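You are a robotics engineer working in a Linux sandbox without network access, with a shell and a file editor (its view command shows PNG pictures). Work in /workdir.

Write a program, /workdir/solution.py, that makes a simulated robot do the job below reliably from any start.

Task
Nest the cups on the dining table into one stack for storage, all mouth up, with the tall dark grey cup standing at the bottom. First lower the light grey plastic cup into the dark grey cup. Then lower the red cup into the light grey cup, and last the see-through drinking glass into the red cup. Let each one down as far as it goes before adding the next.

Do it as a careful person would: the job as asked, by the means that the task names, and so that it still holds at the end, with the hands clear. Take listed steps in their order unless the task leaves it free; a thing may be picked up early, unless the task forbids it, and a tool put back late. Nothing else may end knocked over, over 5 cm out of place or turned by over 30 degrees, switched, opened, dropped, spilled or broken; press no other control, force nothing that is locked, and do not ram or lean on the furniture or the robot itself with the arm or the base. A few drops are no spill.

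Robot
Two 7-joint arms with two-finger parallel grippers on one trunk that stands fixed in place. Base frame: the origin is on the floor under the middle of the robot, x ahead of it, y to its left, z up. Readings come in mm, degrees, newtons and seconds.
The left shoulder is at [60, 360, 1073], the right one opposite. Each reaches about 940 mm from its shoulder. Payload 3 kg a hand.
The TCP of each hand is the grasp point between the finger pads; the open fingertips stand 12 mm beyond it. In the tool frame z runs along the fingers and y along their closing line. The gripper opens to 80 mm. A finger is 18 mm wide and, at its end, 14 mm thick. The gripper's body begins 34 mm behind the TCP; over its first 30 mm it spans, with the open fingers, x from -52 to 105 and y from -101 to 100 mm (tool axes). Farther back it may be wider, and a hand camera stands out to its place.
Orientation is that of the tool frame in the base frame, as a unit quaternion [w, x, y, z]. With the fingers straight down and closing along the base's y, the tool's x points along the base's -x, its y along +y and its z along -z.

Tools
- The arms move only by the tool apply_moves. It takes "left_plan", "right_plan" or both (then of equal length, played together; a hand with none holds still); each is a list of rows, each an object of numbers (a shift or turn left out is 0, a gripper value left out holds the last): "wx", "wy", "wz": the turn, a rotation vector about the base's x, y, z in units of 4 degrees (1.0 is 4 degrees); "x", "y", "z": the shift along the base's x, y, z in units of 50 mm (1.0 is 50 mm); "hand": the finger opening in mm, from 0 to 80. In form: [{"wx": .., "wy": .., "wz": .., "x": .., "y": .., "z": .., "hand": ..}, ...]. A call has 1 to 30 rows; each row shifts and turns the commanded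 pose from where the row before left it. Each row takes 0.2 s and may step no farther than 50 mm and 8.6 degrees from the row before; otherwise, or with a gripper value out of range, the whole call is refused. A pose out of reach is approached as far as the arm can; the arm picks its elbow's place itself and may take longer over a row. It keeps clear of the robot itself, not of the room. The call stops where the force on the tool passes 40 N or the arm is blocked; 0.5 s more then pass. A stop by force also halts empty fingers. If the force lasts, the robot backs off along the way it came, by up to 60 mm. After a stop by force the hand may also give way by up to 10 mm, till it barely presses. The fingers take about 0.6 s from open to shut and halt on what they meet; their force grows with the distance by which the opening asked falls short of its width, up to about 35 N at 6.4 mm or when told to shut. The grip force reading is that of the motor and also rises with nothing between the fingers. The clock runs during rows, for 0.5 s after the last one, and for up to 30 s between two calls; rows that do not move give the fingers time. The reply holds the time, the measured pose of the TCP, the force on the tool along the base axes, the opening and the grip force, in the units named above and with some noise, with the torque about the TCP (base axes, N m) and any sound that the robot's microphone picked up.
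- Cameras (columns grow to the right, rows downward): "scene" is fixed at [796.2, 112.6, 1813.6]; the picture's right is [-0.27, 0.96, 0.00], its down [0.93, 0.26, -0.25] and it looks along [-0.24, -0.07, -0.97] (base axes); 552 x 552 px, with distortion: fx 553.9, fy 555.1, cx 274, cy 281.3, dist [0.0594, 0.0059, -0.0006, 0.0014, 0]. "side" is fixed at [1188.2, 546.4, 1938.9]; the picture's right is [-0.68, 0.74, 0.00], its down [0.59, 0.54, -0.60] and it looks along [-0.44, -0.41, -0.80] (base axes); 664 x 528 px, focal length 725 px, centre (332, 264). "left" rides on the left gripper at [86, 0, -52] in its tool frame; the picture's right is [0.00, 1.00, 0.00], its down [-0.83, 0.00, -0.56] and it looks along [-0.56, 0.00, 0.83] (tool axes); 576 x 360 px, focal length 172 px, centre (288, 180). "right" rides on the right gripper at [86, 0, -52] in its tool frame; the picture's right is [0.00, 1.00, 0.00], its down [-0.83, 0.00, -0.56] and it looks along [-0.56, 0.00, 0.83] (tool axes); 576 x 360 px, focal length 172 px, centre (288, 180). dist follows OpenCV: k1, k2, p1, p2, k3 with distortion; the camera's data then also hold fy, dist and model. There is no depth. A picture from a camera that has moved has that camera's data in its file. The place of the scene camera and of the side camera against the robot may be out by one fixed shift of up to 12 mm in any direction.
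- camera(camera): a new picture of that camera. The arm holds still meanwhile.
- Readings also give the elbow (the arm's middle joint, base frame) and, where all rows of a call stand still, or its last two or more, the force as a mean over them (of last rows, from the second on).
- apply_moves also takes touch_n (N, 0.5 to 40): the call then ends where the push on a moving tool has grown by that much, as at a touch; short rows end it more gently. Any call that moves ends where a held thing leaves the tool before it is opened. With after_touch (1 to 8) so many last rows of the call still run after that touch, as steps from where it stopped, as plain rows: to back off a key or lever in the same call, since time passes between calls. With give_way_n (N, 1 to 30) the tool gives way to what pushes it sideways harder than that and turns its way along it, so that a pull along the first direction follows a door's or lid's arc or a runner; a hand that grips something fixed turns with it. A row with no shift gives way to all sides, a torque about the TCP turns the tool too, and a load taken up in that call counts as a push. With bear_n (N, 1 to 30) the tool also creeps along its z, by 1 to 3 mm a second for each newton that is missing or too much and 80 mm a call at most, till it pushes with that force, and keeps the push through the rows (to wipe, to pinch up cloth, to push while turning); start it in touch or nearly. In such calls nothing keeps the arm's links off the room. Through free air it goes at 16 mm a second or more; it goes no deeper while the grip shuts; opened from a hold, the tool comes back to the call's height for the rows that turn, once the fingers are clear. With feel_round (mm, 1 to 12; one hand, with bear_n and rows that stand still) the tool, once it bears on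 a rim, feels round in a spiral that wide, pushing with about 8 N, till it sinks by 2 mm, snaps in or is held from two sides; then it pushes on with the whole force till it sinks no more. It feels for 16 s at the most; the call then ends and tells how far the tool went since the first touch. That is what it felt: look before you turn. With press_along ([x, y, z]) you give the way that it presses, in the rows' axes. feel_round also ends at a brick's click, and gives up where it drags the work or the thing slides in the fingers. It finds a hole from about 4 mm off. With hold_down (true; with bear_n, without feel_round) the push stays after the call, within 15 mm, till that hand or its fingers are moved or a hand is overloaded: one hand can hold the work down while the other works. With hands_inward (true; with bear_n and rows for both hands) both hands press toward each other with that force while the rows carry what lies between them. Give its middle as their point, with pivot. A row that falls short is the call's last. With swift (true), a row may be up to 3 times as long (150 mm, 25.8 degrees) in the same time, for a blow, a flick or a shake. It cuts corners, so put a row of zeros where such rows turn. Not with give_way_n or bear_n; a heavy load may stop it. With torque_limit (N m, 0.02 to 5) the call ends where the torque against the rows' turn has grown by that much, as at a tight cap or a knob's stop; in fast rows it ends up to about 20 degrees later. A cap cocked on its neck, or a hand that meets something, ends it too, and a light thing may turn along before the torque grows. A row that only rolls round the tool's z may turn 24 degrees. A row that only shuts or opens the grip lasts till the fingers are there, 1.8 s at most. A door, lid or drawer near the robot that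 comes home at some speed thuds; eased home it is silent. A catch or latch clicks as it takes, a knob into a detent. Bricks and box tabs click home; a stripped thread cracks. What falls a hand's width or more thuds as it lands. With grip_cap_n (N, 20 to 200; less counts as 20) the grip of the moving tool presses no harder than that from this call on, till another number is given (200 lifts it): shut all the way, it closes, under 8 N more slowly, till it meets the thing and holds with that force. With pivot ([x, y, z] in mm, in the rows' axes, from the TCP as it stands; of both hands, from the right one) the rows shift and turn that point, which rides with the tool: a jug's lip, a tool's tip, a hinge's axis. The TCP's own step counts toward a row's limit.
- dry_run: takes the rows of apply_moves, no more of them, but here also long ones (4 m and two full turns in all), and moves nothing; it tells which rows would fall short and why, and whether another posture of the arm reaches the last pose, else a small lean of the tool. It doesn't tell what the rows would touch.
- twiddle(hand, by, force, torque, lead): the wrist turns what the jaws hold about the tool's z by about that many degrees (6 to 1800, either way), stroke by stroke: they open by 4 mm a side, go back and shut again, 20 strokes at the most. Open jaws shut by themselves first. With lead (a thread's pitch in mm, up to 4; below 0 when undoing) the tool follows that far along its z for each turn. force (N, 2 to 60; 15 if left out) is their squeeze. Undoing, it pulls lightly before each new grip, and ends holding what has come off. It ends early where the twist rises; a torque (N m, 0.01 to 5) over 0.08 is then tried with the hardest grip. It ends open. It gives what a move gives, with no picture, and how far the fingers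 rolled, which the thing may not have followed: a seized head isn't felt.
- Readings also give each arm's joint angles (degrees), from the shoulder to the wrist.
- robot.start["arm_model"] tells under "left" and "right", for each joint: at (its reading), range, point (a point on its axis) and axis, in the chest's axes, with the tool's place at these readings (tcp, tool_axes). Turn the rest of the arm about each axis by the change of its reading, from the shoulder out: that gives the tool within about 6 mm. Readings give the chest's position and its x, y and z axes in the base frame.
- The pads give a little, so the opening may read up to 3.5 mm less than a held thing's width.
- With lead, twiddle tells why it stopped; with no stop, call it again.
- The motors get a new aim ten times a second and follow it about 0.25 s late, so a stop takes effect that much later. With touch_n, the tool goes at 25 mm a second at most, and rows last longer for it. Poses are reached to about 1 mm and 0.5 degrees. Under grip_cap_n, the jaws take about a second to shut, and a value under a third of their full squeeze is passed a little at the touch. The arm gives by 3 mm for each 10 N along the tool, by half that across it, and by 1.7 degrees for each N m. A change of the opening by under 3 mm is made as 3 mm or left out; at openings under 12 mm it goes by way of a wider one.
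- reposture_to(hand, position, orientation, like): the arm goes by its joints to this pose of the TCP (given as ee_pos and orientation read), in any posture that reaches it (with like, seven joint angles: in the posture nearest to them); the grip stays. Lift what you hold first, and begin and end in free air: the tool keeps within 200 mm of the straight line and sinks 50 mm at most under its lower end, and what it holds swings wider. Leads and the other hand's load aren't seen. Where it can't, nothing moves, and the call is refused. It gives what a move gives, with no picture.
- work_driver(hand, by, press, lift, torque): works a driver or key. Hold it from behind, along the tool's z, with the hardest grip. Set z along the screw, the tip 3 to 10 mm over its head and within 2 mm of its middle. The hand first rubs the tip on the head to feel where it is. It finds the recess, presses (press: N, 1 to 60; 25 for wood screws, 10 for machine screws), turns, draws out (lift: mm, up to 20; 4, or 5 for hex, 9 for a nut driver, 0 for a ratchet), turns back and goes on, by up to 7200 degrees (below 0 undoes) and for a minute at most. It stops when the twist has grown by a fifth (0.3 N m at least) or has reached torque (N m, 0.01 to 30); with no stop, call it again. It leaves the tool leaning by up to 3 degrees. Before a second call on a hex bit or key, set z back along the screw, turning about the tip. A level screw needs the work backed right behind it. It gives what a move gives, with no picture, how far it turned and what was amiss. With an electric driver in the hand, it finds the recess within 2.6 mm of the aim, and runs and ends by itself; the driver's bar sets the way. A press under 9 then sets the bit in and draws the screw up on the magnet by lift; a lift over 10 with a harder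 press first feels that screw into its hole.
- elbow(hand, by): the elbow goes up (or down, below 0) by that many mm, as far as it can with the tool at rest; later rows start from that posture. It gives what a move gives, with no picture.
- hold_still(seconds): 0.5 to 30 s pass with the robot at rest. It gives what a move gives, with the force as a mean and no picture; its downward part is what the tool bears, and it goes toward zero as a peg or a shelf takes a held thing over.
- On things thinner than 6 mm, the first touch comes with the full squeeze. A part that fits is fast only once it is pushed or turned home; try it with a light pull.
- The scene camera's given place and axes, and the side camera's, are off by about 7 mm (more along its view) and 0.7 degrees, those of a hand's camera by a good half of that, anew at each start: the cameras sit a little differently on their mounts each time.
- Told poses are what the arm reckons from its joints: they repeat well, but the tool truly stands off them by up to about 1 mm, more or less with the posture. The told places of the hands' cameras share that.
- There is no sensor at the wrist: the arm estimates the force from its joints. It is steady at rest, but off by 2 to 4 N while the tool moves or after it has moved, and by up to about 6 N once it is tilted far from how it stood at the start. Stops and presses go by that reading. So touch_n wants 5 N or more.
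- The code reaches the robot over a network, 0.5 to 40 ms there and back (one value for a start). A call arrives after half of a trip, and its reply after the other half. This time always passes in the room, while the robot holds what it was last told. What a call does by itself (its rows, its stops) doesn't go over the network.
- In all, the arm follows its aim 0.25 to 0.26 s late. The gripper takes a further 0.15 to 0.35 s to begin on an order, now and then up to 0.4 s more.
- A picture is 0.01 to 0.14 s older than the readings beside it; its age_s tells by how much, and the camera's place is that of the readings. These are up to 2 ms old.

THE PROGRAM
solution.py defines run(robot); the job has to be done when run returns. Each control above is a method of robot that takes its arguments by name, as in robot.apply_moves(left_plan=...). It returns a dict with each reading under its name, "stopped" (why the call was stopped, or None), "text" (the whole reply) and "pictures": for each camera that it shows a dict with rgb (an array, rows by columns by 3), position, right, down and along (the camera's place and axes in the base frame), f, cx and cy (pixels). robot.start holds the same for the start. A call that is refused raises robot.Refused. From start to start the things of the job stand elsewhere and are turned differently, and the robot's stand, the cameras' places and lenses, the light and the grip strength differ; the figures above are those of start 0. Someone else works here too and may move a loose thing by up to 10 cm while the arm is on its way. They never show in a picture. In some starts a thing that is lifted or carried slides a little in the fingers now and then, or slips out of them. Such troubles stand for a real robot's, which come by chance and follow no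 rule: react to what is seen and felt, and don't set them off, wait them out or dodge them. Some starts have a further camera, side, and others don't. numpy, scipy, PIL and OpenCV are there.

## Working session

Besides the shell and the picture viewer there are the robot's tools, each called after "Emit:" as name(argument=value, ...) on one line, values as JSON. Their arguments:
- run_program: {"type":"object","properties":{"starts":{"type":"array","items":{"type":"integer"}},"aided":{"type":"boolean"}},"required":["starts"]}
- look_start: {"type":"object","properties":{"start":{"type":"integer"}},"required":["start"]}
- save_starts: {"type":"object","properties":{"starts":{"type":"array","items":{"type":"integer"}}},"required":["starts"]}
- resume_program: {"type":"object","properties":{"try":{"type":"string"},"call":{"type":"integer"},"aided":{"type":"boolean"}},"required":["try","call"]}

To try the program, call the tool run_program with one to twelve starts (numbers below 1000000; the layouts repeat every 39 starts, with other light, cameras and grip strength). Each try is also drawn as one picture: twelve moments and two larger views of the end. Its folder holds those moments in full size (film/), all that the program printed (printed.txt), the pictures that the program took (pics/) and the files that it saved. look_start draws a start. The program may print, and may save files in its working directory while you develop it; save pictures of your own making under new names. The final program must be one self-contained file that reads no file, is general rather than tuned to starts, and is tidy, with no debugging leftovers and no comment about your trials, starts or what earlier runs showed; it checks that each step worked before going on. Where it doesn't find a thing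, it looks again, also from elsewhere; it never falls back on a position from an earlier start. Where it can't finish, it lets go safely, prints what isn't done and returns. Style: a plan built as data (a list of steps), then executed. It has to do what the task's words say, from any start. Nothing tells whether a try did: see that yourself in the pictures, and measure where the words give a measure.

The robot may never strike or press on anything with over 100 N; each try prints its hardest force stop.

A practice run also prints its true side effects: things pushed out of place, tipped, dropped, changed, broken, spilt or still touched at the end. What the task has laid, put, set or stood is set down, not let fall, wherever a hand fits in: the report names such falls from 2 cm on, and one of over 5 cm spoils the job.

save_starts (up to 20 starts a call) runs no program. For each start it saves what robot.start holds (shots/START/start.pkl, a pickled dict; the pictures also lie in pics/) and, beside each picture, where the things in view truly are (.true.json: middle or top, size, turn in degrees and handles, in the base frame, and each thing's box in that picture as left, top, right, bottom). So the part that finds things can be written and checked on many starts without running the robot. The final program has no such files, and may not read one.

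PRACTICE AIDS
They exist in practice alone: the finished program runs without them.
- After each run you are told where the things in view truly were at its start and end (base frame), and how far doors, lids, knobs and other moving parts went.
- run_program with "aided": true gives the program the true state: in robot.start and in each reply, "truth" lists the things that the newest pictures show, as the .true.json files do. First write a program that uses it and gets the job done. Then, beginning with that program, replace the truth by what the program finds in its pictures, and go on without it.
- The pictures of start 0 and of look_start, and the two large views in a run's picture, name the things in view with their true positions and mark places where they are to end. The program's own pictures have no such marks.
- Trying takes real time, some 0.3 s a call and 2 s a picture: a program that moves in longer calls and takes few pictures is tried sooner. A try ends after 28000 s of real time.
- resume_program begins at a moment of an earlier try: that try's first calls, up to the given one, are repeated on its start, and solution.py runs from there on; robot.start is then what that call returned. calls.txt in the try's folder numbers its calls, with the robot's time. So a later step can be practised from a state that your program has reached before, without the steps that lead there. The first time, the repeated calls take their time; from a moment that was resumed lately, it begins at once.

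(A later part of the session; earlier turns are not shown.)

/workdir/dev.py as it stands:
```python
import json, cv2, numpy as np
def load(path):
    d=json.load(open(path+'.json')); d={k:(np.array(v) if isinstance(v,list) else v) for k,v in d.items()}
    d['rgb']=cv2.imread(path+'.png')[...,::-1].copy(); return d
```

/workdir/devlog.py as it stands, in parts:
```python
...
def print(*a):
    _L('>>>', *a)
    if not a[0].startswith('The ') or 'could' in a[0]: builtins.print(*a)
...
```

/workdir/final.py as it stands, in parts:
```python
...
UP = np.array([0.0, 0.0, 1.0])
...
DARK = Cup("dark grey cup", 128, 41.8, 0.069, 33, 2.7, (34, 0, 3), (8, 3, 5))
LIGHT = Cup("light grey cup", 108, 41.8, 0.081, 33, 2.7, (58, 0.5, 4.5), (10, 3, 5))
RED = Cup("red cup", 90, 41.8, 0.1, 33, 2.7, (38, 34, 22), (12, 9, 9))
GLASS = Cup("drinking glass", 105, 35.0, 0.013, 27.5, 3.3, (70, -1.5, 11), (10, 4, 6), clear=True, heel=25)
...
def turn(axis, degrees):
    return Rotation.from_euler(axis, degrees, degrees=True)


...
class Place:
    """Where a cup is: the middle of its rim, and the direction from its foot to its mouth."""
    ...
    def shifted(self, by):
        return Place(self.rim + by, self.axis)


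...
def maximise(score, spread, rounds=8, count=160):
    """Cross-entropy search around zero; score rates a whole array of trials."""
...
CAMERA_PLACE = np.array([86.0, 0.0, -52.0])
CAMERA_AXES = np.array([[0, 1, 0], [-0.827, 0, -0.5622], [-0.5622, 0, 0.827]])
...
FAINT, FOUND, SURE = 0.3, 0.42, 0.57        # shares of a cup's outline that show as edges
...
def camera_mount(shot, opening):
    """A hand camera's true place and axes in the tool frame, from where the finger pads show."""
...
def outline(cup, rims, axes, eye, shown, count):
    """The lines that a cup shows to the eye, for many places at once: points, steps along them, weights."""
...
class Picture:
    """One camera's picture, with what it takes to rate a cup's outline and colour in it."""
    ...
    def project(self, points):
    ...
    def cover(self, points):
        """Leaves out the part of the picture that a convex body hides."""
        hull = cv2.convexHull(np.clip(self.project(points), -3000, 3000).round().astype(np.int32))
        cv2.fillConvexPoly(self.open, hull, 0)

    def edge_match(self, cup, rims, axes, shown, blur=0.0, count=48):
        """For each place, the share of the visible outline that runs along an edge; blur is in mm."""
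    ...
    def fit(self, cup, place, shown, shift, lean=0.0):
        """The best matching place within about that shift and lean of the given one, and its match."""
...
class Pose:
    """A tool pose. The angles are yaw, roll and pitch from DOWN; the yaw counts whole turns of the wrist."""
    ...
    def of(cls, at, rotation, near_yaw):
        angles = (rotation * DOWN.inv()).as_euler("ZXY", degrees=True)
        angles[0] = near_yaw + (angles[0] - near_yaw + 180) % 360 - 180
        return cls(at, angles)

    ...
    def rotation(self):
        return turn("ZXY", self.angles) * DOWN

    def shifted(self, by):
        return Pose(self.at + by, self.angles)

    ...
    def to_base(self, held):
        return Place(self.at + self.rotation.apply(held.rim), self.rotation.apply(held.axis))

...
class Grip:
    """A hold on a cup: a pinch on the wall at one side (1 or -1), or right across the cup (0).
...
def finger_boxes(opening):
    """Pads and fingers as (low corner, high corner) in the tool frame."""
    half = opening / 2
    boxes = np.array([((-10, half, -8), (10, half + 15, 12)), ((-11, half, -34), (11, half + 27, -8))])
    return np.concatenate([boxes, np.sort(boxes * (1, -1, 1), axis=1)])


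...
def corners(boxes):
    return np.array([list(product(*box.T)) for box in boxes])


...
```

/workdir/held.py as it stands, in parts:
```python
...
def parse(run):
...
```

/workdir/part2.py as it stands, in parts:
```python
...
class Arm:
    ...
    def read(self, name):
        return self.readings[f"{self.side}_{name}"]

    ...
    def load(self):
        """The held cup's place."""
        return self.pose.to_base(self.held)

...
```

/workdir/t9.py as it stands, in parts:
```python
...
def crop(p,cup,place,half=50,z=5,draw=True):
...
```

View /workdir/runs/020_start2050/film.png

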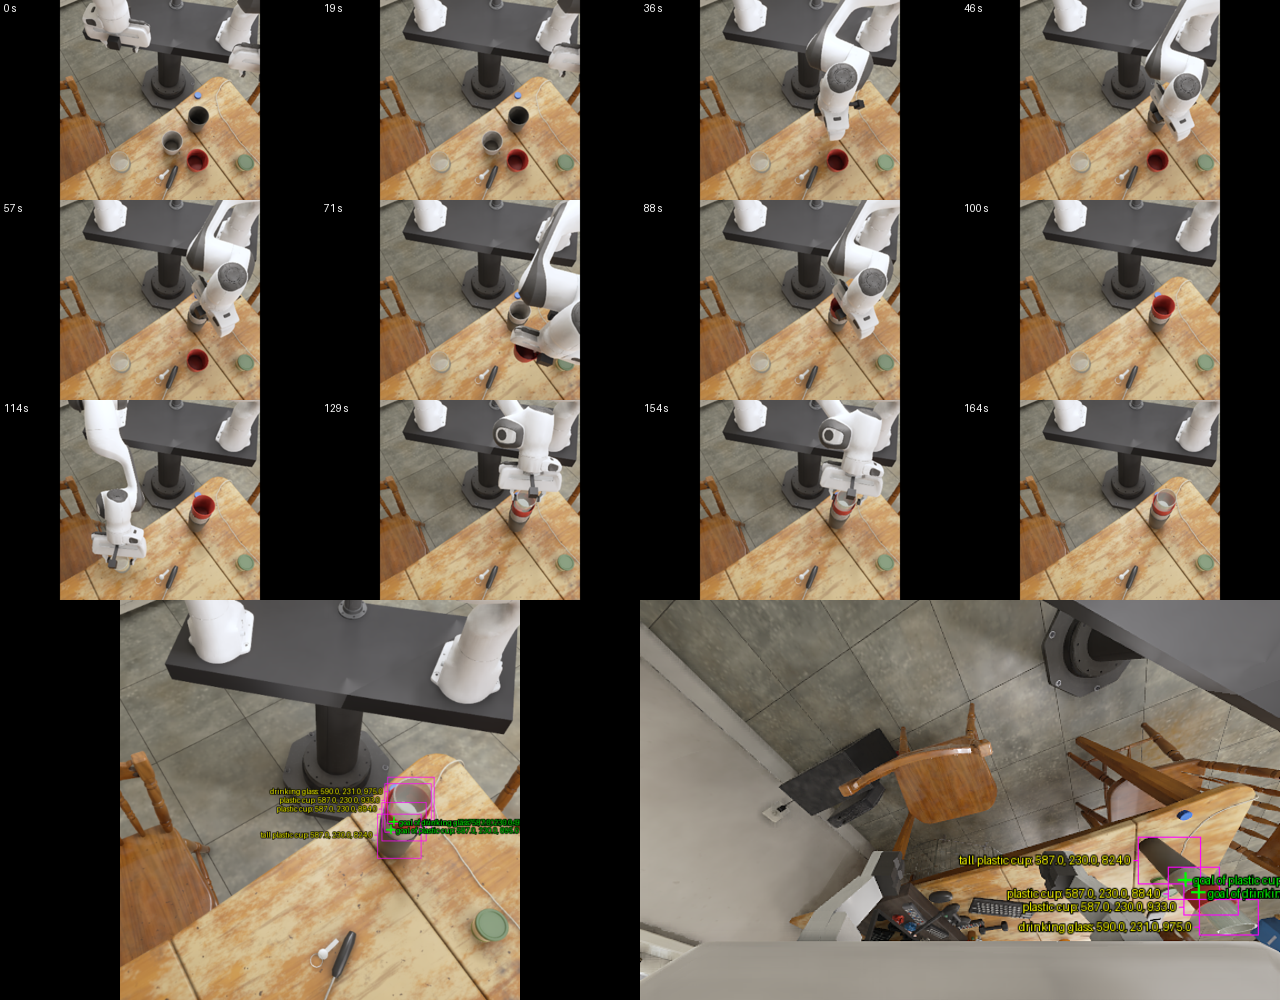

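```bash
cd /workdir && cat runs/020_start2050/calls.txt | awk '{printf "%s:%s:%s  ", $1,$2,substr($4,1,3)}'; echo; ls runs/020_start2050/pics | grep png | tr '\n' ' '; ls runs/020_start2050/film
```

```text
1:0.1:cam  2:0.2:cam  3:0.2:cam  4:0.3:cam  5:19.4:app  6:19.4:dry  7:20.9:app  8:24.6:app  9:24.7:cam  10:26.6:app  11:26.6:cam  12:27.9:app  13:27.9:cam  14:30.3:app  15:31.6:app  16:33.6:app  17:33.6:cam  18:33.9:dry  19:35.6:app  20:35.6:cam  21:37.4:app  22:37.4:cam  23:38.5:app  24:39.8:app  25:41.2:app  26:43.5:app  27:43.5:cam  28:44.9:app  29:46.4:app  30:47.1:app  31:49.9:app  32:49.9:cam  33:51.2:app  34:52.3:app  35:53.5:app  36:54.2:app  37:55.9:app  38:57.4:app  39:58.2:app  40:58.2:cam  41:58.7:dry  42:61.8:app  43:61.8:cam  44:64.0:app  45:64.0:cam  46:65.2:app  47:65.2:cam  48:67.7:app  49:68.8:app  50:71.1:app  51:71.1:cam  52:71.4:dry  53:73.5:app  54:73.6:cam  55:75.3:app  56:75.3:cam  57:76.3:app  58:77.8:app  59:79.0:app  60:80.9:app  61:80.9:cam  62:82.2:app  63:83.8:app  64:84.5:app  65:87.6:app  66:87.6:cam  67:88.9:app  68:90.1:app  69:91.2:app  70:91.9:app  71:93.6:app  72:95.2:app  73:95.9:app  74:95.9:cam  75:99.7:app  76:99.7:dry  77:106.2:app  78:107.8:app  79:107.8:cam  80:110.1:app  81:110.1:cam  82:111.5:app  83:111.5:cam  84:113.7:app  85:115.4:app  86:118.1:app  87:118.1:cam  88:118.5:dry  89:122.5:app  90:122.5:cam  91:124.8:app  92:124.8:cam  93:126.0:app  94:127.6:app  95:129.0:app  96:130.9:app  97:130.9:cam  98:132.4:app  99:133.9:app  100:134.7:app  101:137.0:app  102:137.0:cam  103:138.4:app  104:139.6:app  105:142.1:app  106:142.1:cam  107:143.6:app  108:145.1:app  109:148.0:app  110:148.0:cam  111:149.5:app  112:150.6:app  113:151.8:app  114:152.5:app  115:154.0:app  116:155.5:app  117:155.5:cam  118:162.4:app  119:163.5:app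  
000_left.png 000_right.png 000_scene.png 000_side.png 001_left.png 002_right.png 003_scene.png 004_side.png 011_left.png 013_left.png 015_left.png 020_left.png 024_left.png 026_left.png 032_left.png 038_left.png 048_left.png 051_left.png 054_left.png 056_left.png 061_left.png 064_left.png 066_left.png 072_left.png 079_left.png 088_left.png 095_right.png 097_right.png 099_right.png 104_right.png 108_right.png 110_right.png 116_right.png 122_right.png 126_right.png 131_right.png 139_right.png 00_0s.png
01_19s.png
02_36s.png
03_46s.png
04_57s.png
05_71s.png
06_88s.png
07_100s.png
08_114s.png
09_129s.png
10_154s.png
11_164s.png
```

```bash
cd /workdir && python3 -c "
from PIL import Image, ImageDraw
names=['099','104','108','110','116','122','126','131','139']
W,H=384,300
sheet=Image.new('RGB',(3*W,3*H))
for i,n in enumerate(names):
    im=Image.open(f'runs/020_start2050/pics/{n}_right.png').convert('RGB').crop((160,100,416,300)).resize((W,H),Image.LANCZOS)
    ImageDraw.Draw(im).text((4,4),n,fill=(255,255,0))
    sheet.paste(im,((i%3)*W,(i//3)*H))
sheet.save('sheet2050.png')
import json
for n in names:
    j=json.load(open(f'runs/020_start2050/pics/{n}_right.json'))
    print(n,j['position'],j['along'],j['right'])
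"
```

```text
099 [879.6, -37.2, 980.5] [0.0488, -0.004, -0.9988] [0.1172, -0.993, 0.0097]
104 [878.7, -38.4, 1202.1] [0.0535, 0.0064, -0.9986] [0.1174, -0.993, -0.0002]
108 [553.6, 224.6, 1197.8] [-0.041, -0.0146, -0.999] [0.1509, -0.9885, 0.0083]
110 [642.2, 237.6, 1180.6] [-0.0079, -0.0115, -0.9999] [0.1388, -0.9903, 0.0103]
116 [640.8, 236.6, 1124.5] [0.0162, 0.0033, -0.9999] [0.1386, -0.9903, -0.001]
122 [641.7, 225.1, 1119.2] [-0.0235, -0.01, -0.9997] [-0.1702, -0.9853, 0.0139]
126 [641.1, 219.0, 1120.5] [-0.0206, 0.0038, -0.9998] [-0.3182, -0.948, 0.0029]
131 [640.7, 231.6, 1119.0] [-0.0007, -0.006, -1.0] [-0.0141, -0.9999, 0.006]
139 [640.8, 231.3, 1178.1] [-0.0086, -0.0099, -0.9999] [-0.0135, -0.9999, 0.0099]
```

View /workdir/sheet2050.png

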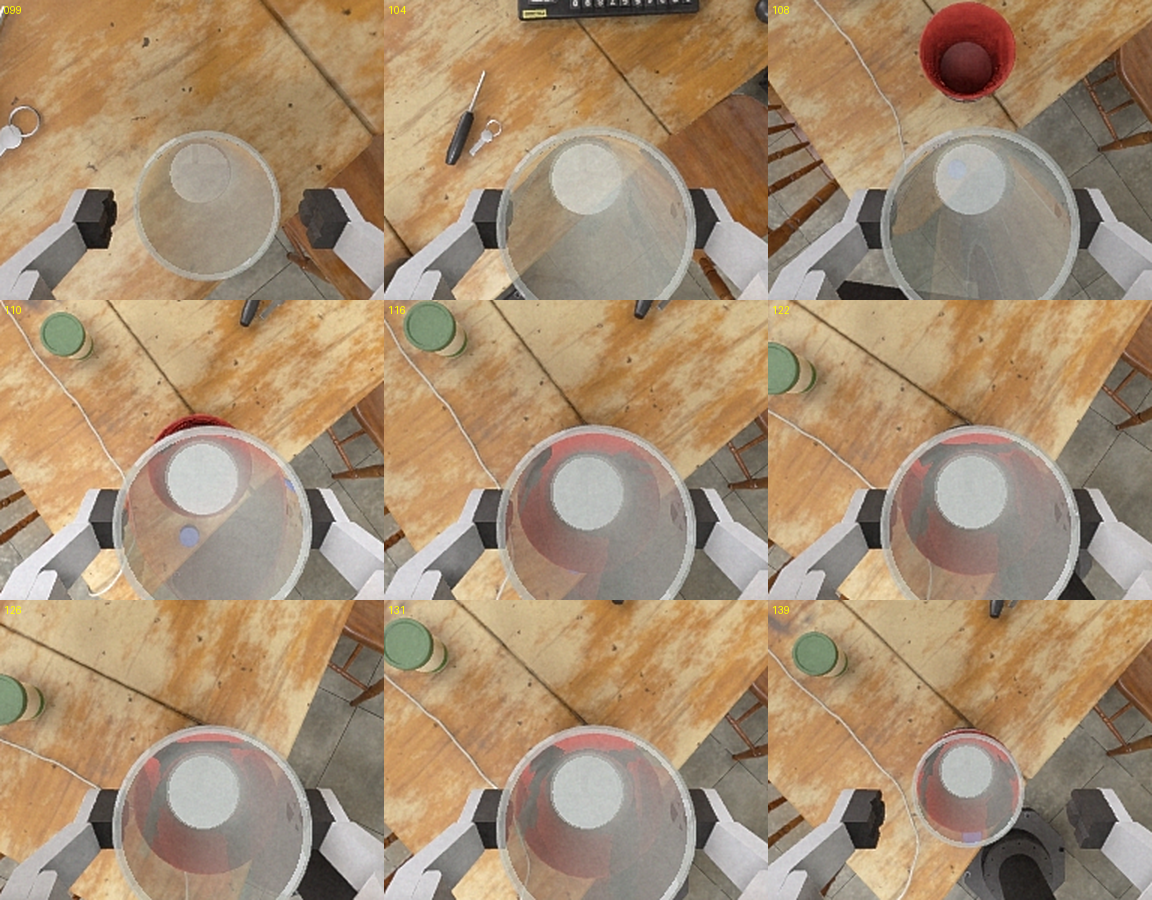

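```bash
cd /workdir && cat t14.py | head -70; cat runs/020_start2050/pics/104_right.json; ls *.py
```

```text
import sys,glob,pickle,time
from final import *
from dev import load
from held import parse
CUPS=dict(L=LIGHT,R=RED,G=GLASS,D=DARK)
def seqs(prefixes):
    for p in prefixes:
        for run in sorted(glob.glob(f'runs/{p}*')):
            D=parse(run); mounts={s:camera_mount(load(f'{run}/pics/000_{s}'),80) for s in ('left','right')}
            for take in sorted({d['take'] for d in D}):
                S=[d for d in D if d['take']==take and d['truth'] is not None]
                if run.endswith('117'): S=[d for d in S if d['k']<10 or d['k']>100]
                for d in S:
                    shot=load(d['file']); A=np.array([shot['right'],shot['down'],shot['along']]); R=Rotation.from_matrix(A.T@CAMERA_AXES)
                    d['pose']=Pose.of(shot['position']-R.apply(CAMERA_PLACE),R,0); d['mount']=mounts[d['cam']]
                if S: yield S
def pic(d):
    p=Picture(load(d['file']),*d['mount'])
    for box in corners(finger_boxes(d['op'])): p.cover(box)
    return p
def shown(d):
    cup=CUPS[d['cup']]
    return next(s.proud for s in PLAN if s.cup==cup) if d['tag'].startswith('seat') else cup.height
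def evaluate(method,SS,verbose=True):
    E=[]
    for S in SS:
        cup=CUPS[S[0]['cup']]; grip=Grip(cup,*S[0]['grip']); held=grip.held
        for d in S:
            held,info=method(pic(d),cup,grip,held,d['pose'],shown(d))
            pl=d['pose'].to_base(held); t,tilt=d['truth']
            c=pl.below(cup.height/2); e=c-(t-UP*cup.height/2)
            E.append((*e,pl.tilt-tilt))
            if verbose and (np.linalg.norm(e[:2])>3.5 or abs(e[2])>3.5 or abs(pl.tilt-tilt)>2): print(d['run'][5:],d['k'],d['cup'],d['grip'],d['tag'][:16],e.round(),round(pl.tilt,1),tilt,'bite',round((held.rim-PAD_MIDDLE)@held.axis,1),info)
    E=np.array(E); print(len(E),'rms',np.sqrt((E**2).mean(0)).round(2),'max',abs(E).max(0).round(1))
def m1(p,cup,grip,last,pose,shown):
    down=-pose.rotation.inv().apply(UP)
    fits=[p.fit(cup,last.shifted(s*down),shown,(2,0.5,3),(0.5,2.5,0.5)) for s in (0,9,18,27)]
    fits=[f for f in fits if (f[0].rim-last.rim)@down>-4]
    cur=p.edge_match(cup,last.rim[None],last.axis[None],shown)[0]
    place,match=max(fits,key=lambda f:f[1]-0.003*np.linalg.norm(f[0].rim-last.rim),default=(last,0))
    return (place if match>FOUND else last),(round(cur,2),round(match,2))
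if __name__=='__main__':
    try: SS=pickle.load(open('/tmp/SS.pkl','rb'))
    except Exception:
        SS=list(seqs(['007','008','009','010'])); pickle.dump(SS,open('/tmp/SS.pkl','wb'))
    t=time.time(); evaluate(globals()[sys.argv[1]],SS); print(time.time()-t)
{"position": [878.7, -38.4, 1202.1], "right": [0.1174, -0.993, -0.0002], "down": [-0.9916, -0.1172, -0.0539], "along": [0.0535, 0.0064, -0.9986], "f": 172.2, "cx": 288.0, "cy": 180.0, "age_s": 0.098}aided1.py
an1.py
an2.py
dev.py
devfar.py
devlog.py
devtip.py
ds.py
final.py
fing.py
held.py
mont.py
part1.py
part1_v1.py
part1_v2.py
part1_v3.py
part2.py
part2_v1.py
part2_v2.py
part2_v3.py
per.py
per_old.py
prof.py
sh.py
solution.py
solution_v3.py
summ.py
t1.py
t10.py
t11.py
t12.py
t13.py
t14.py
t15.py
t16.py
t17.py
t18.py
t19.py
t2.py
t20.py
t21.py
t3.py
t4.py
t5.py
t6.py
t7.py
t8.py
t9.py
vis.py
```

```bash
cd /workdir && cat dev.py | head -40; cat held.py; cat > t22.py <<'EOF'
import sys
from final import *
from dev import load
from PIL import Image, ImageDraw
run='runs/020_start2050'
mount=camera_mount(load(f'{run}/pics/000_right'),80)
print(mount)
def pose_of(shot):
    A=np.array([shot['right'],shot['down'],shot['along']]); R=Rotation.from_matrix(A.T@CAMERA_AXES)
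    return Pose.of(shot['position']-R.apply(CAMERA_PLACE),R,0)
def pic(n,op):
    shot=load(f'{run}/pics/{n}_right'); p=Picture(shot,*mount)
    for box in corners(finger_boxes(op)): p.cover(box)
    return p,pose_of(shot)
p,pose=pic('104',68)
print(pose)
true=Place(np.array([844.,-43,865])+(0,0,0),UP)
g=Grip(GLASS,0,round(pose.angles[2]))
for pitch in (-38,-30):
    g=Grip(GLASS,0,pitch); print(pitch,g.held,g.bite,pose.to_base(g.held))
last=Grip(GLASS,0,-38).held
down=-pose.rotation.inv().apply(UP)
S=5
ims=[]
for s in (0,9,18,27):
    f,m=p.fit(GLASS,last.shifted(s*down),105,(2,0.5,3),(0.5,2.5,0.5))
    b=pose.to_base(f); print(s,round(m,3),b.rim.round(1),b.axis.round(3),round(b.tilt,1))
for lean in np.arange(-8,8.1,1):
    l=Place(last.rim,turn('y',lean).apply(last.axis))
    f,m=p.fit(GLASS,l,105,(2,0.5,3),(0.5,0.01,0.5))
    b=pose.to_base(f); print('lean',lean,round(m,3),b.rim.round(1),b.axis.round(3))
EOF
export OMP_NUM_THREADS=1 OPENBLAS_NUM_THREADS=1; python3 t22.py
```

```text
import json, cv2, numpy as np
def load(path):
    d=json.load(open(path+'.json')); d={k:(np.array(v) if isinstance(v,list) else v) for k,v in d.items()}
    d['rgb']=cv2.imread(path+'.png')[...,::-1].copy(); return d
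import re,glob,numpy as np,pickle
def parse(run):
    files=[f[:-4] for f in sorted(glob.glob(run+'/pics/*.png')) if '/000_' not in f]
    out=[]; grip=None; op={}; tag=''; take=0; last={}
    for l in open(run+'/log.txt'):
        w=l.split()
        if len(w)>3 and w[2] in('l','r'):
            op[w[2]]=float(l.split(']')[2].split()[0]); tag=w[3]
            if tag=='take/set_fingers': take+=1; tcp=np.array(eval(re.findall(r'\[[^\]]*\]',l)[0])); taken=dict(last)
        if w and w[0]=='choose' and w[1]!='None': grip=(int(w[2][4:]),int(w[3][5:]))
        if w and w[0]=='follow' and w[-2]!='None':
            m=re.search(r'P(\[[^\]]*\])t([\d.]+)(?:h(-?\d+))?',l); last=dict(cup=w[1],rim=np.array(eval(m[1])),tilt=float(m[2]),h=float(m[3] or 0))
        if len(w)>1 and w[1].startswith('look#'):
            k=int(w[1][5:]); cam=w[2]
            T={m[0]:(np.array(eval(m[1]),float)+.5,int(m[2])) for m in re.findall(r'([LDRG])(\[[^\]]*\])t(\d+)',l)}
        if w and w[0]=='held':
            m=re.search(r'P(\[[^\]]*\])t([\d.]+)(?:h(-?\d+))?',l); c={'light':'L','red':'R','drinking':'G','dark':'D'}[taken['cup']]
            out.append(dict(run=run,k=k,file=files[k-1],cam=cam,cup=c,grip=grip,op=op[cam[0]],tag=tag,take=take,rim=np.array(eval(m[1])),tilt=float(m[2]),bite=float(w[-1]),truth=T.get(c)))
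    return out
if __name__=='__main__':
    import sys
    D=[d for p in sys.argv[1:] for r in sorted(glob.glob(f'runs/{p}*')) for d in parse(r)]
    D=[d for d in D if d['truth'] is not None]; print(len(D))
    for d in D:
        e=d['rim']-d['truth'][0]
        if np.linalg.norm(e[:2])>3.5+d['truth'][1] or abs(e[2])>3.5 or abs(d['tilt']-d['truth'][1])>2: print(d['run'][5:],d['k'],d['cup'],d['grip'],d['tag'][:22],e.round(),d['tilt'],d['truth'][1],d['bite'])
(array([ 89.9617416 ,  -7.4012398 , -60.74730776]), array([[ 0.00481496,  0.99998305,  0.00327324],
       [-0.82698598,  0.0058222 , -0.56219047],
       [-0.5622    ,  0.        ,  0.827     ]]))
Pose(at=array([ 842.04995884,  -42.71949318, 1108.6221071 ]), angles=array([-1.73258222e+02, -7.90818746e-03,  3.72973145e+01]))
-38 Place(rim=array([ 8.39901868,  0.        , -7.75025367]), axis=array([ 0.61566148,  0.        , -0.78801075])) 13.642267727393932 Place(rim=array([ 844.02157477,  -42.48798819, 1119.87684311]), axis=array([0.01219527, 0.00130266, 0.99992479]))
-30 Place(rim=array([  8.02627944,   0.        , -10.90192379]), axis=array([ 0.5      ,  0.       , -0.8660254])) 16.052558883257653 Place(rim=array([ 841.83059464,  -42.74730602, 1122.15814085]), axis=array([-0.12612375, -0.01504724,  0.99190039]))
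0 0.654 [ 844.6  -42.3 1119.4] [-0.02  -0.003  1.   ] 1.2
9 0.516 [ 841.5  -42.7 1116.9] [-0.059  0.003  0.998] 3.4
18 0.451 [ 841.5  -43.2 1111.2] [-0.054 -0.009  0.998] 3.2
27 0.288 [ 845.2  -41.7 1095.6] [-0.097 -0.018  0.995] 5.7
lean -8.0 0.562 [ 845.7  -42.4 1117.1] [0.151 0.012 0.988]
lean -7.0 0.571 [ 845.5  -42.2 1117.4] [0.133 0.02  0.991]
lean -6.0 0.593 [ 845.4  -42.2 1117.5] [0.116 0.017 0.993]
lean -5.0 0.607 [ 845.2  -42.3 1117.7] [0.099 0.011 0.995]
lean -4.0 0.622 [ 845.2  -42.4 1118. ] [0.082 0.004 0.997]
lean -3.0 0.62 [ 845.1  -42.2 1118.3] [0.063 0.014 0.998]
lean -2.0 0.63 [ 845.   -42.3 1118.6] [0.047 0.004 0.999]
lean -1.0 0.637 [ 844.9  -42.4 1118.8] [ 0.03  -0.004  1.   ]
lean 0.0 0.633 [ 844.8  -42.4 1119.1] [ 0.013 -0.008  1.   ]
lean 1.0 0.658 [ 844.7  -42.3 1119.2] [-0.006  0.004  1.   ]
lean 2.0 0.656 [ 844.6  -42.3 1119.5] [-0.022 -0.003  1.   ]
lean 3.0 0.645 [ 844.5  -42.4 1119.8] [-0.04  -0.007  0.999]
lean 4.0 0.634 [ 844.5  -42.4 1120.1] [-0.056 -0.013  0.998]
lean 5.0 0.616 [ 844.4  -42.3 1120.4] [-0.074 -0.014  0.997]
lean 6.0 0.592 [ 844.4  -42.3 1120.9] [-0.091 -0.018  0.996]
lean 7.0 0.551 [ 844.3  -42.4 1121.3] [-0.108 -0.022  0.994]
lean 8.0 0.475 [ 842.   -42.7 1119.1] [-0.127 -0.011  0.992]
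```

```bash
cd /workdir && cat > t23.py <<'EOF'
exec(open('t22.py').read().split("p,pose=pic('104'")[0])
rng=np.random.default_rng(1)
def measure(p,pose,last,shown,verbose=False):
    down=-pose.rotation.inv().apply(UP)
    fits=[p.fit(GLASS,last.shifted(s*down),shown,(2,0.5,3),(0.5,2.5,0.5)) for s in (0,9,18,27)]
    if verbose: print('   ',[(round(m,2),round(pose.to_base(f).axis[0],3),round((f.rim-last.rim)@down,1)) for f,m in fits])
    fits=[(m-0.003*np.linalg.norm(f.rim-last.rim),f) for f,m in fits if m>FOUND and (f.rim-last.rim)@down>-4]
    return max(fits,key=itemgetter(0),default=(0,last))
nom=Grip(GLASS,0,-38).held
p,pose=pic('104',67)
for k in range(12):
    last=Place(nom.rim+rng.normal(size=3)*0.6,Rotation.from_rotvec(rng.normal(size=3)*0.4,degrees=True).apply(nom.axis))
    m,f=measure(p,pose,last,105,True); print(k,round(m,3),pose.to_base(f).axis.round(3))
for n,shown in (('104',105),('108',105),('110',105),('116',49),('122',49),('126',49),('131',49)):
    p,pose=pic(n,67)
    row=[]
    for lean in np.arange(-6,8.1,1):
        l=Place(nom.rim,turn('y',lean).apply(nom.axis))
        f,m=p.fit(GLASS,l,shown,(2,0.5,3),(0.5,0.01,0.5)); row.append(round(m,2))
    print(n,pose.angles.round(1),pose.at.round(1),row)
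EOF
export OMP_NUM_THREADS=1 OPENBLAS_NUM_THREADS=1; python3 t23.py | sed 's/np.float[0-9]*//g'
```

```text
(array([ 89.9617416 ,  -7.4012398 , -60.74730776]), array([[ 0.00481496,  0.99998305,  0.00327324],
       [-0.82698598,  0.0058222 , -0.56219047],
       [-0.5622    ,  0.        ,  0.827     ]]))
    [((0.66), (-0.012), (0.5)), ((0.49), (-0.056), (2.9)), ((0.47), (-0.051), (8.5)), ((0.28), (-0.106), (22.6))]
0 0.655 [-0.012  0.002  1.   ]
    [((0.65), (-0.025), (-0.1)), ((0.52), (-0.058), (2.8)), ((0.47), (0.061), (5.3)), ((0.27), (-0.098), (25.4))]
1 0.645 [-0.025 -0.001  1.   ]
    [((0.66), (-0.01), (0.5)), ((0.49), (-0.057), (3.0)), ((0.45), (-0.054), (8.6)), ((0.29), (-0.098), (24.1))]
2 0.653 [-0.01   0.002  1.   ]
    [((0.66), (-0.015), (0.2)), ((0.5), (-0.059), (2.6)), ((0.45), (-0.057), (8.4)), ((0.29), (-0.098), (23.8))]
3 0.653 [-0.015  0.001  1.   ]
    [((0.65), (-0.027), (-0.6)), ((0.52), (-0.061), (2.2)), ((0.47), (-0.055), (7.5)), ((0.27), (-0.06), (25.1))]
4 0.643 [-0.027 -0.004  1.   ]
    [((0.64), (-0.033), (1.2)), ((0.53), (-0.056), (3.7)), ((0.44), (-0.06), (8.9)), ((0.31), (-0.101), (20.8))]
5 0.64 [-0.033 -0.005  0.999]
    [((0.66), (-0.017), (0.2)), ((0.5), (-0.08), (2.5)), ((0.36), (0.023), (10.3)), ((0.31), (-0.103), (20.3))]
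6 0.651 [-0.017 -0.     1.   ]
    [((0.66), (-0.012), (0.6)), ((0.52), (-0.064), (3.0)), ((0.47), (-0.023), (9.1)), ((0.29), (-0.098), (23.8))]
7 0.653 [-0.012  0.002  1.   ]
    [((0.5), (-0.081), (2.8)), ((0.5), (-0.059), (2.9)), ((0.47), (-0.042), (8.7)), ((0.29), (-0.107), (22.6))]
8 0.49 [-0.081 -0.007  0.997]
    [((0.66), (-0.013), (0.4)), ((0.49), (-0.058), (3.7)), ((0.37), (0.067), (9.4)), ((0.29), (-0.099), (23.7))]
9 0.656 [-0.013  0.001  1.   ]
    [((0.66), (-0.014), (1.0)), ((0.52), (-0.065), (3.4)), ((0.47), (-0.038), (9.2)), ((0.28), (-0.102), (23.0))]
10 0.654 [-0.014  0.001  1.   ]
    [((0.66), (-0.016), (1.3)), ((0.5), (-0.058), (4.0)), ((0.47), (-0.054), (9.4)), ((0.29), (-0.1), (24.9))]
11 0.652 [-0.016  0.     1.   ]
104 [-173.3   -0.    37.3] [ 842.   -42.7 1108.6] [(0.6), (0.61), (0.62), (0.64), (0.63), (0.63), (0.65), (0.66), (0.65), (0.64), (0.63), (0.62), (0.5), (0.55), (0.47)]
108 [-171.3    0.5   31.8] [ 508.5  217.  1108.3] [(0.62), (0.64), (0.64), (0.67), (0.68), (0.69), (0.7), (0.7), (0.69), (0.66), (0.64), (0.52), (0.53), (0.5), (0.51)]
110 [-172.     0.6   33.7] [ 600.   230.7 1089.6] [(0.65), (0.66), (0.67), (0.7), (0.71), (0.71), (0.71), (0.71), (0.71), (0.7), (0.58), (0.57), (0.56), (0.56), (0.55)]
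116 [-1.72e+02 -1.00e-01  3.52e+01] [ 600.8  231.1 1032.5] [(0.69), (0.58), (0.69), (0.58), (0.58), (0.6), (0.6), (0.6), (0.6), (0.61), (0.6), (0.59), (0.58), (0.56), (0.57)]
122 [170.2   0.8  33. ] [ 598.3  231.3 1028.8] [(0.55), (0.7), (0.7), (0.69), (0.55), (0.56), (0.56), (0.56), (0.56), (0.58), (0.59), (0.58), (0.56), (0.55), (0.53)]
126 [161.4   0.2  33. ] [ 599.5  232.7 1030. ] [(0.69), (0.7), (0.7), (0.68), (0.66), (0.57), (0.57), (0.6), (0.6), (0.6), (0.6), (0.59), (0.58), (0.54), (0.52)]
131 [179.2   0.3  34.2] [ 598.8  231.6 1027.7] [(0.7), (0.71), (0.71), (0.69), (0.67), (0.56), (0.58), (0.58), (0.6), (0.6), (0.61), (0.62), (0.61), (0.59), (0.53)]
```

```bash
cd /workdir && cat > t24.py <<'EOF'
import sys,glob,pickle,time,os
from final import *
from dev import load
from held import parse
CUPS=dict(L=LIGHT,R=RED,G=GLASS,D=DARK)
def firsts():
    out=[]
    for run in sorted(glob.glob('runs/01[4-7]_*')):
        if not os.path.exists(run+'/log.txt'): continue
        try: D=parse(run)
        except Exception as e: print('skip',run,e); continue
        for take in sorted({d['take'] for d in D}):
            d=[d for d in D if d['take']==take][0]
            if abs(d['grip'][1])<90: out.append(d)
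    out.append(dict(run='runs/020_start2050',file='runs/020_start2050/pics/104_right',cam='right',cup='G',grip=(0,-38),op=67))
    return out
def prep(d):
    shot=load(d['file']); A=np.array([shot['right'],shot['down'],shot['along']]); R=Rotation.from_matrix(A.T@CAMERA_AXES)
    pose=Pose.of(shot['position']-R.apply(CAMERA_PLACE),R,0)
    p=Picture(shot,*camera_mount(load(f"{d['run']}/pics/000_{d['cam']}"),80))
    for box in corners(finger_boxes(d['op'])): p.cover(box)
    return p,pose
def fit2(self,cup,place,shown,shift,lean,stages):
    spread=np.r_[shift,np.broadcast_to(lean,3)]+1e-3; found=np.zeros(6)
    def places(c): return place.rim+c[:,:3],Rotation.from_rotvec(c[:,3:],degrees=True).apply(place.axis)
    def rate(c,blur): return self.edge_match(cup,*places(c),shown,blur)-0.002*((c/spread)**2).sum(1)
    for blur,width in stages: found=found+maximise(lambda t: rate(found+t,blur),spread*width)
    r,a=places(found[None]); return Place(r[0],a[0]),self.edge_match(cup,r,a,shown)[0]
ST=dict(cur=((2.5,1),(0,.4)),three=((2.5,1),(1,.6),(0,.3)),mid=((1.2,1),(0,.4)),fine=((0,.5),))
if __name__=='__main__':
    half=int(sys.argv[1]); rng=np.random.default_rng(half); res=[]
    D=firsts(); print(len(D))
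    for d in D[half::2]:
        p,pose=prep(d); cup=CUPS[d['cup']]; nom=Grip(cup,*d['grip']).held; down=-pose.rotation.inv().apply(UP)
        for k in range(4 if d['cup']=='G' else 2):
            last=Place(nom.rim+rng.normal(size=3)*0.6,Rotation.from_rotvec(rng.normal(size=3)*0.4,degrees=True).apply(nom.axis))
            r={}
            for name,s in [('cur',-4),('cur',0),('cur',9),('cur',18),('three',0),('three',9),('mid',0),('mid',9),('fine',0)]:
                f,m=fit2(p,cup,last.shifted(s*down),cup.height,(2,.5,3),(.5,2.5,.5),ST[name])
                r[name,s]=(m,f.rim,f.axis,(f.rim-last.rim)@down,np.linalg.norm(f.rim-last.rim))
            res.append((d['file'],d['cup'],nom,r))
    pickle.dump(res,open(f'/tmp/t24_{half}.pkl','wb'))
EOF
export OMP_NUM_THREADS=1 OPENBLAS_NUM_THREADS=1; (time python3 t24.py 0) > /tmp/a0.txt 2>&1 & 
cd /workdir; export OMP_NUM_THREADS=1 OPENBLAS_NUM_THREADS=1; python3 t24.py 1 > /tmp/a1.txt 2>&1; wait; tail -5 /tmp/a0.txt /tmp/a1.txt
```

```text
tail: option used in invalid context -- 5
```

```bash
cd /workdir && cat /tmp/a0.txt /tmp/a1.txt | tail -n 12; cat > t25.py <<'EOF'
import pickle,numpy as np,collections
from final import *
res=[r for h in (0,1) for r in pickle.load(open(f'/tmp/t24_{h}.pkl','rb'))]
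best={}
for file,cup,nom,r in res:
    for v in r.values():
        if v[0]>best.get(file,(0,))[0]: best[file]=v
M={'cur':[('cur',0),('cur',9),('cur',18)],'cur-4':[('cur',-4),('cur',0),('cur',9),('cur',18)],'three':[('three',0),('three',9),('cur',18)],
   'mid':[('mid',0),('mid',9),('cur',18)],'cur+fine':[('fine',0),('cur',0),('cur',9),('cur',18)],'cur+mid':[('mid',0),('cur',0),('cur',9),('cur',18)]}
for c in 'GLR':
    for name,keys in M.items():
        E=[];bad=collections.Counter()
        for file,cup,nom,r in res:
            if cup!=c: continue
            fits=[r[k] for k in keys if r[k][0]>FOUND and r[k][3]>-4]
            if not fits: continue
            v=max(fits,key=lambda v:v[0]-0.003*v[4]); b=best[file]
            ang=np.degrees(np.arccos(min(1,v[2]@b[2]))); E.append((b[0]-v[0],ang,np.linalg.norm(v[1]-b[1]),np.degrees(np.arccos(min(1,v[2]@nom.axis)))))
            if b[0]-v[0]>0.06: bad[file[5:]]+=1
        E=np.array(E); print(c,name.ljust(9),len(E),'lost>.06',(E[:,0]>.06).sum(),'ang>2',(E[:,1]>2).sum(),'ang>3',(E[:,1]>3).sum(),'rms',np.sqrt((E**2).mean(0)).round(2),'vs nominal>3',(E[:,3]>3).sum(),dict(bad) if len(bad)<4 else len(bad))
EOF
python3 t25.py
```

```text
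85

real	1m41.666s
user	1m39.538s
sys	0m0.235s
85
G cur       124 lost>.06 4 ang>2 14 ang>3 7 rms [0.02 1.3  0.99 1.3 ] vs nominal>3 2 {'020_start2050/pics/104_right': 1, '016_start200/pics/024_right': 3}
G cur-4     124 lost>.06 1 ang>2 8 ang>3 4 rms [0.01 0.98 0.83 1.31] vs nominal>3 3 {'016_start200/pics/024_right': 1}
G three     124 lost>.06 1 ang>2 22 ang>3 3 rms [0.01 1.29 0.99 1.26] vs nominal>3 7 {'014_start220/pics/098_right': 1}
G mid       124 lost>.06 0 ang>2 9 ang>3 0 rms [0.01 0.82 0.56 1.37] vs nominal>3 7 {}
G cur+fine  124 lost>.06 2 ang>2 11 ang>3 5 rms [0.01 1.16 0.82 1.24] vs nominal>3 3 {'016_start200/pics/024_right': 2}
G cur+mid   124 lost>.06 0 ang>2 4 ang>3 1 rms [0.01 0.68 0.46 1.32] vs nominal>3 4 {}
L cur       54 lost>.06 1 ang>2 0 ang>3 0 rms [0.02 0.14 0.51 0.69] vs nominal>3 0 {'014_start221/pics/020_right': 1}
L cur-4     54 lost>.06 1 ang>2 0 ang>3 0 rms [0.02 0.13 0.5  0.69] vs nominal>3 0 {'014_start221/pics/020_right': 1}
L three     54 lost>.06 0 ang>2 0 ang>3 0 rms [0.   0.07 0.22 0.69] vs nominal>3 0 {}
L mid       54 lost>.06 0 ang>2 0 ang>3 0 rms [0.   0.08 0.22 0.68] vs nominal>3 0 {}
L cur+fine  54 lost>.06 1 ang>2 0 ang>3 0 rms [0.02 0.14 0.51 0.69] vs nominal>3 0 {'014_start221/pics/020_right': 1}
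L cur+mid   54 lost>.06 0 ang>2 0 ang>3 0 rms [0.01 0.09 0.25 0.68] vs nominal>3 0 {}
R cur       54 lost>.06 1 ang>2 0 ang>3 0 rms [0.01 0.13 0.33 0.7 ] vs nominal>3 0 {'014_start222/pics/060_left': 1}
R cur-4     54 lost>.06 1 ang>2 0 ang>3 0 rms [0.01 0.13 0.33 0.7 ] vs nominal>3 0 {'014_start222/pics/060_left': 1}
R three     54 lost>.06 0 ang>2 0 ang>3 0 rms [0.   0.07 0.22 0.7 ] vs nominal>3 0 {}
R mid       54 lost>.06 0 ang>2 0 ang>3 0 rms [0.01 0.13 0.27 0.7 ] vs nominal>3 0 {}
R cur+fine  54 lost>.06 1 ang>2 0 ang>3 0 rms [0.01 0.13 0.33 0.7 ] vs nominal>3 0 {'014_start222/pics/060_left': 1}
R cur+mid   54 lost>.06 1 ang>2 0 ang>3 0 rms [0.01 0.13 0.31 0.7 ] vs nominal>3 0 {'014_start222/pics/060_left': 1}
```

```bash
cd /workdir && cat > t26.py <<'EOF'
from t24 import *
half=int(sys.argv[1]); rng=np.random.default_rng(half+5)
res=[r for h in (0,1) for r in pickle.load(open(f'/tmp/t24_{h}.pkl','rb'))]
best={}
for file,cup,nom,r in res:
    for v in r.values():
        if v[0]>best.get(file,(0,))[0]: best[file]=v
out=[]
for d in firsts()[half::2]:
    p,pose=prep(d); cup=CUPS[d['cup']]; down=-pose.rotation.inv().apply(UP); b=best[d['file']]
    for k in range(4 if d['cup']=='G' else 1):
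        slide=rng.uniform(0,14 if k%2 else 25); lean=rng.uniform(-6,6)
        R=turn('y',lean); last=Place(R.apply(b[1])-slide*down+rng.normal(size=3)*.4,R.apply(b[2]))
        r={}
        for name,s in [('cur',s) for s in (0,9,18,27)]+[('mid',s) for s in (0,4.5,9,13.5,18,22.5,27)]:
            f,m=fit2(p,cup,last.shifted(s*down),cup.height,(2,.5,3),(.5,2.5,.5),ST[name])
            r[name,s]=(m,f.rim,f.axis,(f.rim-last.rim)@down,np.linalg.norm(f.rim-last.rim))
        out.append((d['file'],d['cup'],b,slide,lean,r))
pickle.dump(out,open(f'/tmp/t26_{half}.pkl','wb'))
EOF
cat > t27.py <<'EOF'
import pickle,numpy as np
from final import *
res=[r for h in (0,1) for r in pickle.load(open(f'/tmp/t26_{h}.pkl','rb'))]
A=(0,9,18,27);B=(0,4.5,9,13.5,18,22.5,27)
M={'cur':[('cur',s) for s in A],'mid':[('mid',s) for s in A],'mid7':[('mid',s) for s in B],'both':[(n,s) for s in A for n in ('cur','mid')]}
for c in ('G','LR'):
    for name,keys in M.items():
        E=[];none=0
        for file,cup,b,slide,lean,r in res:
            if cup not in c: continue
            fits=[r[k] for k in keys if r[k][0]>FOUND and r[k][3]>-4]
            if not fits: none+=1; continue
            v=max(fits,key=lambda v:v[0]-0.003*v[4])
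            E.append((b[0]-v[0],np.degrees(np.arccos(min(1,v[2]@b[2]))),np.linalg.norm(v[1]-b[1])))
        E=np.array(E); print(c,name.ljust(6),len(E),'none',none,'lost>.06',(E[:,0]>.06).sum(),'ang>3',(E[:,1]>3).sum(),'ang>5',(E[:,1]>5).sum(),'pos>3',(E[:,2]>3).sum(),'rms',np.sqrt((E**2).mean(0)).round(2))
EOF
export OMP_NUM_THREADS=1 OPENBLAS_NUM_THREADS=1; python3 t26.py 0 & python3 t26.py 1; wait; python3 t27.py
```

```text
G cur    124 none 0 lost>.06 0 ang>3 6 ang>5 3 pos>3 6 rms [0.01 1.28 2.77]
G mid    124 none 0 lost>.06 0 ang>3 7 ang>5 4 pos>3 7 rms [0.01 1.43 3.31]
G mid7   124 none 0 lost>.06 0 ang>3 7 ang>5 4 pos>3 7 rms [0.01 1.4  3.3 ]
G both   124 none 0 lost>.06 0 ang>3 7 ang>5 4 pos>3 7 rms [0.01 1.4  3.3 ]
LR cur    54 none 0 lost>.06 0 ang>3 0 ang>5 0 pos>3 0 rms [0.   0.06 0.15]
LR mid    54 none 0 lost>.06 0 ang>3 0 ang>5 0 pos>3 0 rms [0.   0.05 0.15]
LR mid7   54 none 0 lost>.06 0 ang>3 0 ang>5 0 pos>3 0 rms [0.   0.05 0.15]
LR both   54 none 0 lost>.06 0 ang>3 0 ang>5 0 pos>3 0 rms [0.   0.05 0.15]
```

```bash
cd /workdir && cat >> t27.py <<'EOF'
for file,cup,b,slide,lean,r in res:
    o=[]
    for name in ('cur','mid'):
        fits=[r[k] for k in M[name] if r[k][0]>FOUND and r[k][3]>-4]
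        v=max(fits,key=lambda v:v[0]-0.003*v[4]); o.append((round(float(v[0]),2),round(float(np.linalg.norm(v[1]-b[1])),1),round(float(np.degrees(np.arccos(min(1,v[2]@b[2])))),1)))
    if max(o[0][1],o[1][1])>3: print(file,round(b[0],2),round(slide,1),round(lean,1),o)
EOF
python3 t27.py | tail -n +9
```

```text
runs/014_start221/pics/094_right 0.49 10.4 2.2 [(0.53, 13.6, 6.2), (0.53, 13.6, 6.2)]
runs/014_start221/pics/094_right 0.49 9.9 -1.9 [(0.49, 0.1, 0.1), (0.53, 13.5, 6.3)]
runs/017_start225/pics/101_right 0.49 19.7 -2.0 [(0.47, 15.9, 4.4), (0.48, 15.7, 4.8)]
runs/017_start225/pics/101_right 0.49 13.3 0.0 [(0.47, 15.7, 4.7), (0.48, 15.7, 4.8)]
runs/017_start225/pics/101_right 0.49 20.1 -2.9 [(0.49, 0.0, 0.0), (0.47, 15.9, 4.4)]
runs/014_start215/pics/088_right 0.58 1.6 4.4 [(0.52, 5.7, 4.2), (0.58, 0.0, 0.0)]
runs/017_start235/pics/215_left 0.57 8.5 2.8 [(0.61, 10.6, 6.0), (0.61, 10.7, 5.9)]
runs/017_start235/pics/215_left 0.57 25.0 -1.3 [(0.61, 10.6, 6.1), (0.61, 10.6, 6.0)]
```

```bash
cd /workdir && cat > t28.py <<'EOF'
from t24 import *
from PIL import Image, ImageDraw
res=[r for h in (0,1) for r in pickle.load(open(f'/tmp/t26_{h}.pkl','rb'))]
files=['runs/014_start221/pics/094_right','runs/017_start225/pics/101_right','runs/017_start235/pics/215_left']
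D={d['file']:d for d in firsts()}
S=2.4; W,H=int(170*S),int(170*S); sheet=Image.new('RGB',(3*W,3*H))
for j,f in enumerate(files):
    d=D[f]; p,pose=prep(d); rs=[r for r in res if r[0]==f]; b=rs[0][2]
    alt=max((v for r in rs for v in r[5].values() if np.linalg.norm(v[1]-b[1])>8),key=lambda v:v[0])
    nom=Grip(GLASS,*d['grip']).held; print(f,d['grip'],d['op'],nom.rim.round(1),b[1].round(1),alt[1].round(1),round(b[0],2),round(alt[0],2))
    for i,v in enumerate((None,b,alt)):
        im=Image.fromarray(p.shot['rgb']).crop((203,170,373,340)).resize((W,H),Image.LANCZOS); dr=ImageDraw.Draw(im)
        if v is not None:
            pts,_,w=outline(GLASS,v[1][None],v[2][None],p.eye,105,48)
            for (x,y),ww in zip(p.project(pts)[0],w[0,:,0]):
                if ww>.2: x,y=(x+.5-203)*S,(y+.5-170)*S; dr.ellipse((x-1,y-1,x+1,y+1),fill=(255,0,0))
        sheet.paste(im,(i*W,j*H))
sheet.save('sheet_alt.png')
EOF
python3 t28.py
```

```text
runs/014_start221/pics/094_right (0, 0) 69.5 [  0.   0. -19.] [  0.   0. -20.] [ -4.3  -0.  -32.9] 0.49 0.53
runs/017_start225/pics/101_right (0, 0) 68.0 [  0.   0. -19.] [  1.7   0.3 -19.8] [ -5.   -0.1 -34. ] 0.49 0.48
runs/017_start235/pics/215_left (0, 10) 68.4 [ -3.6   0.  -17.3] [ -2.   -1.  -19.1] [ -8.   -0.8 -27.8] 0.57 0.61
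```

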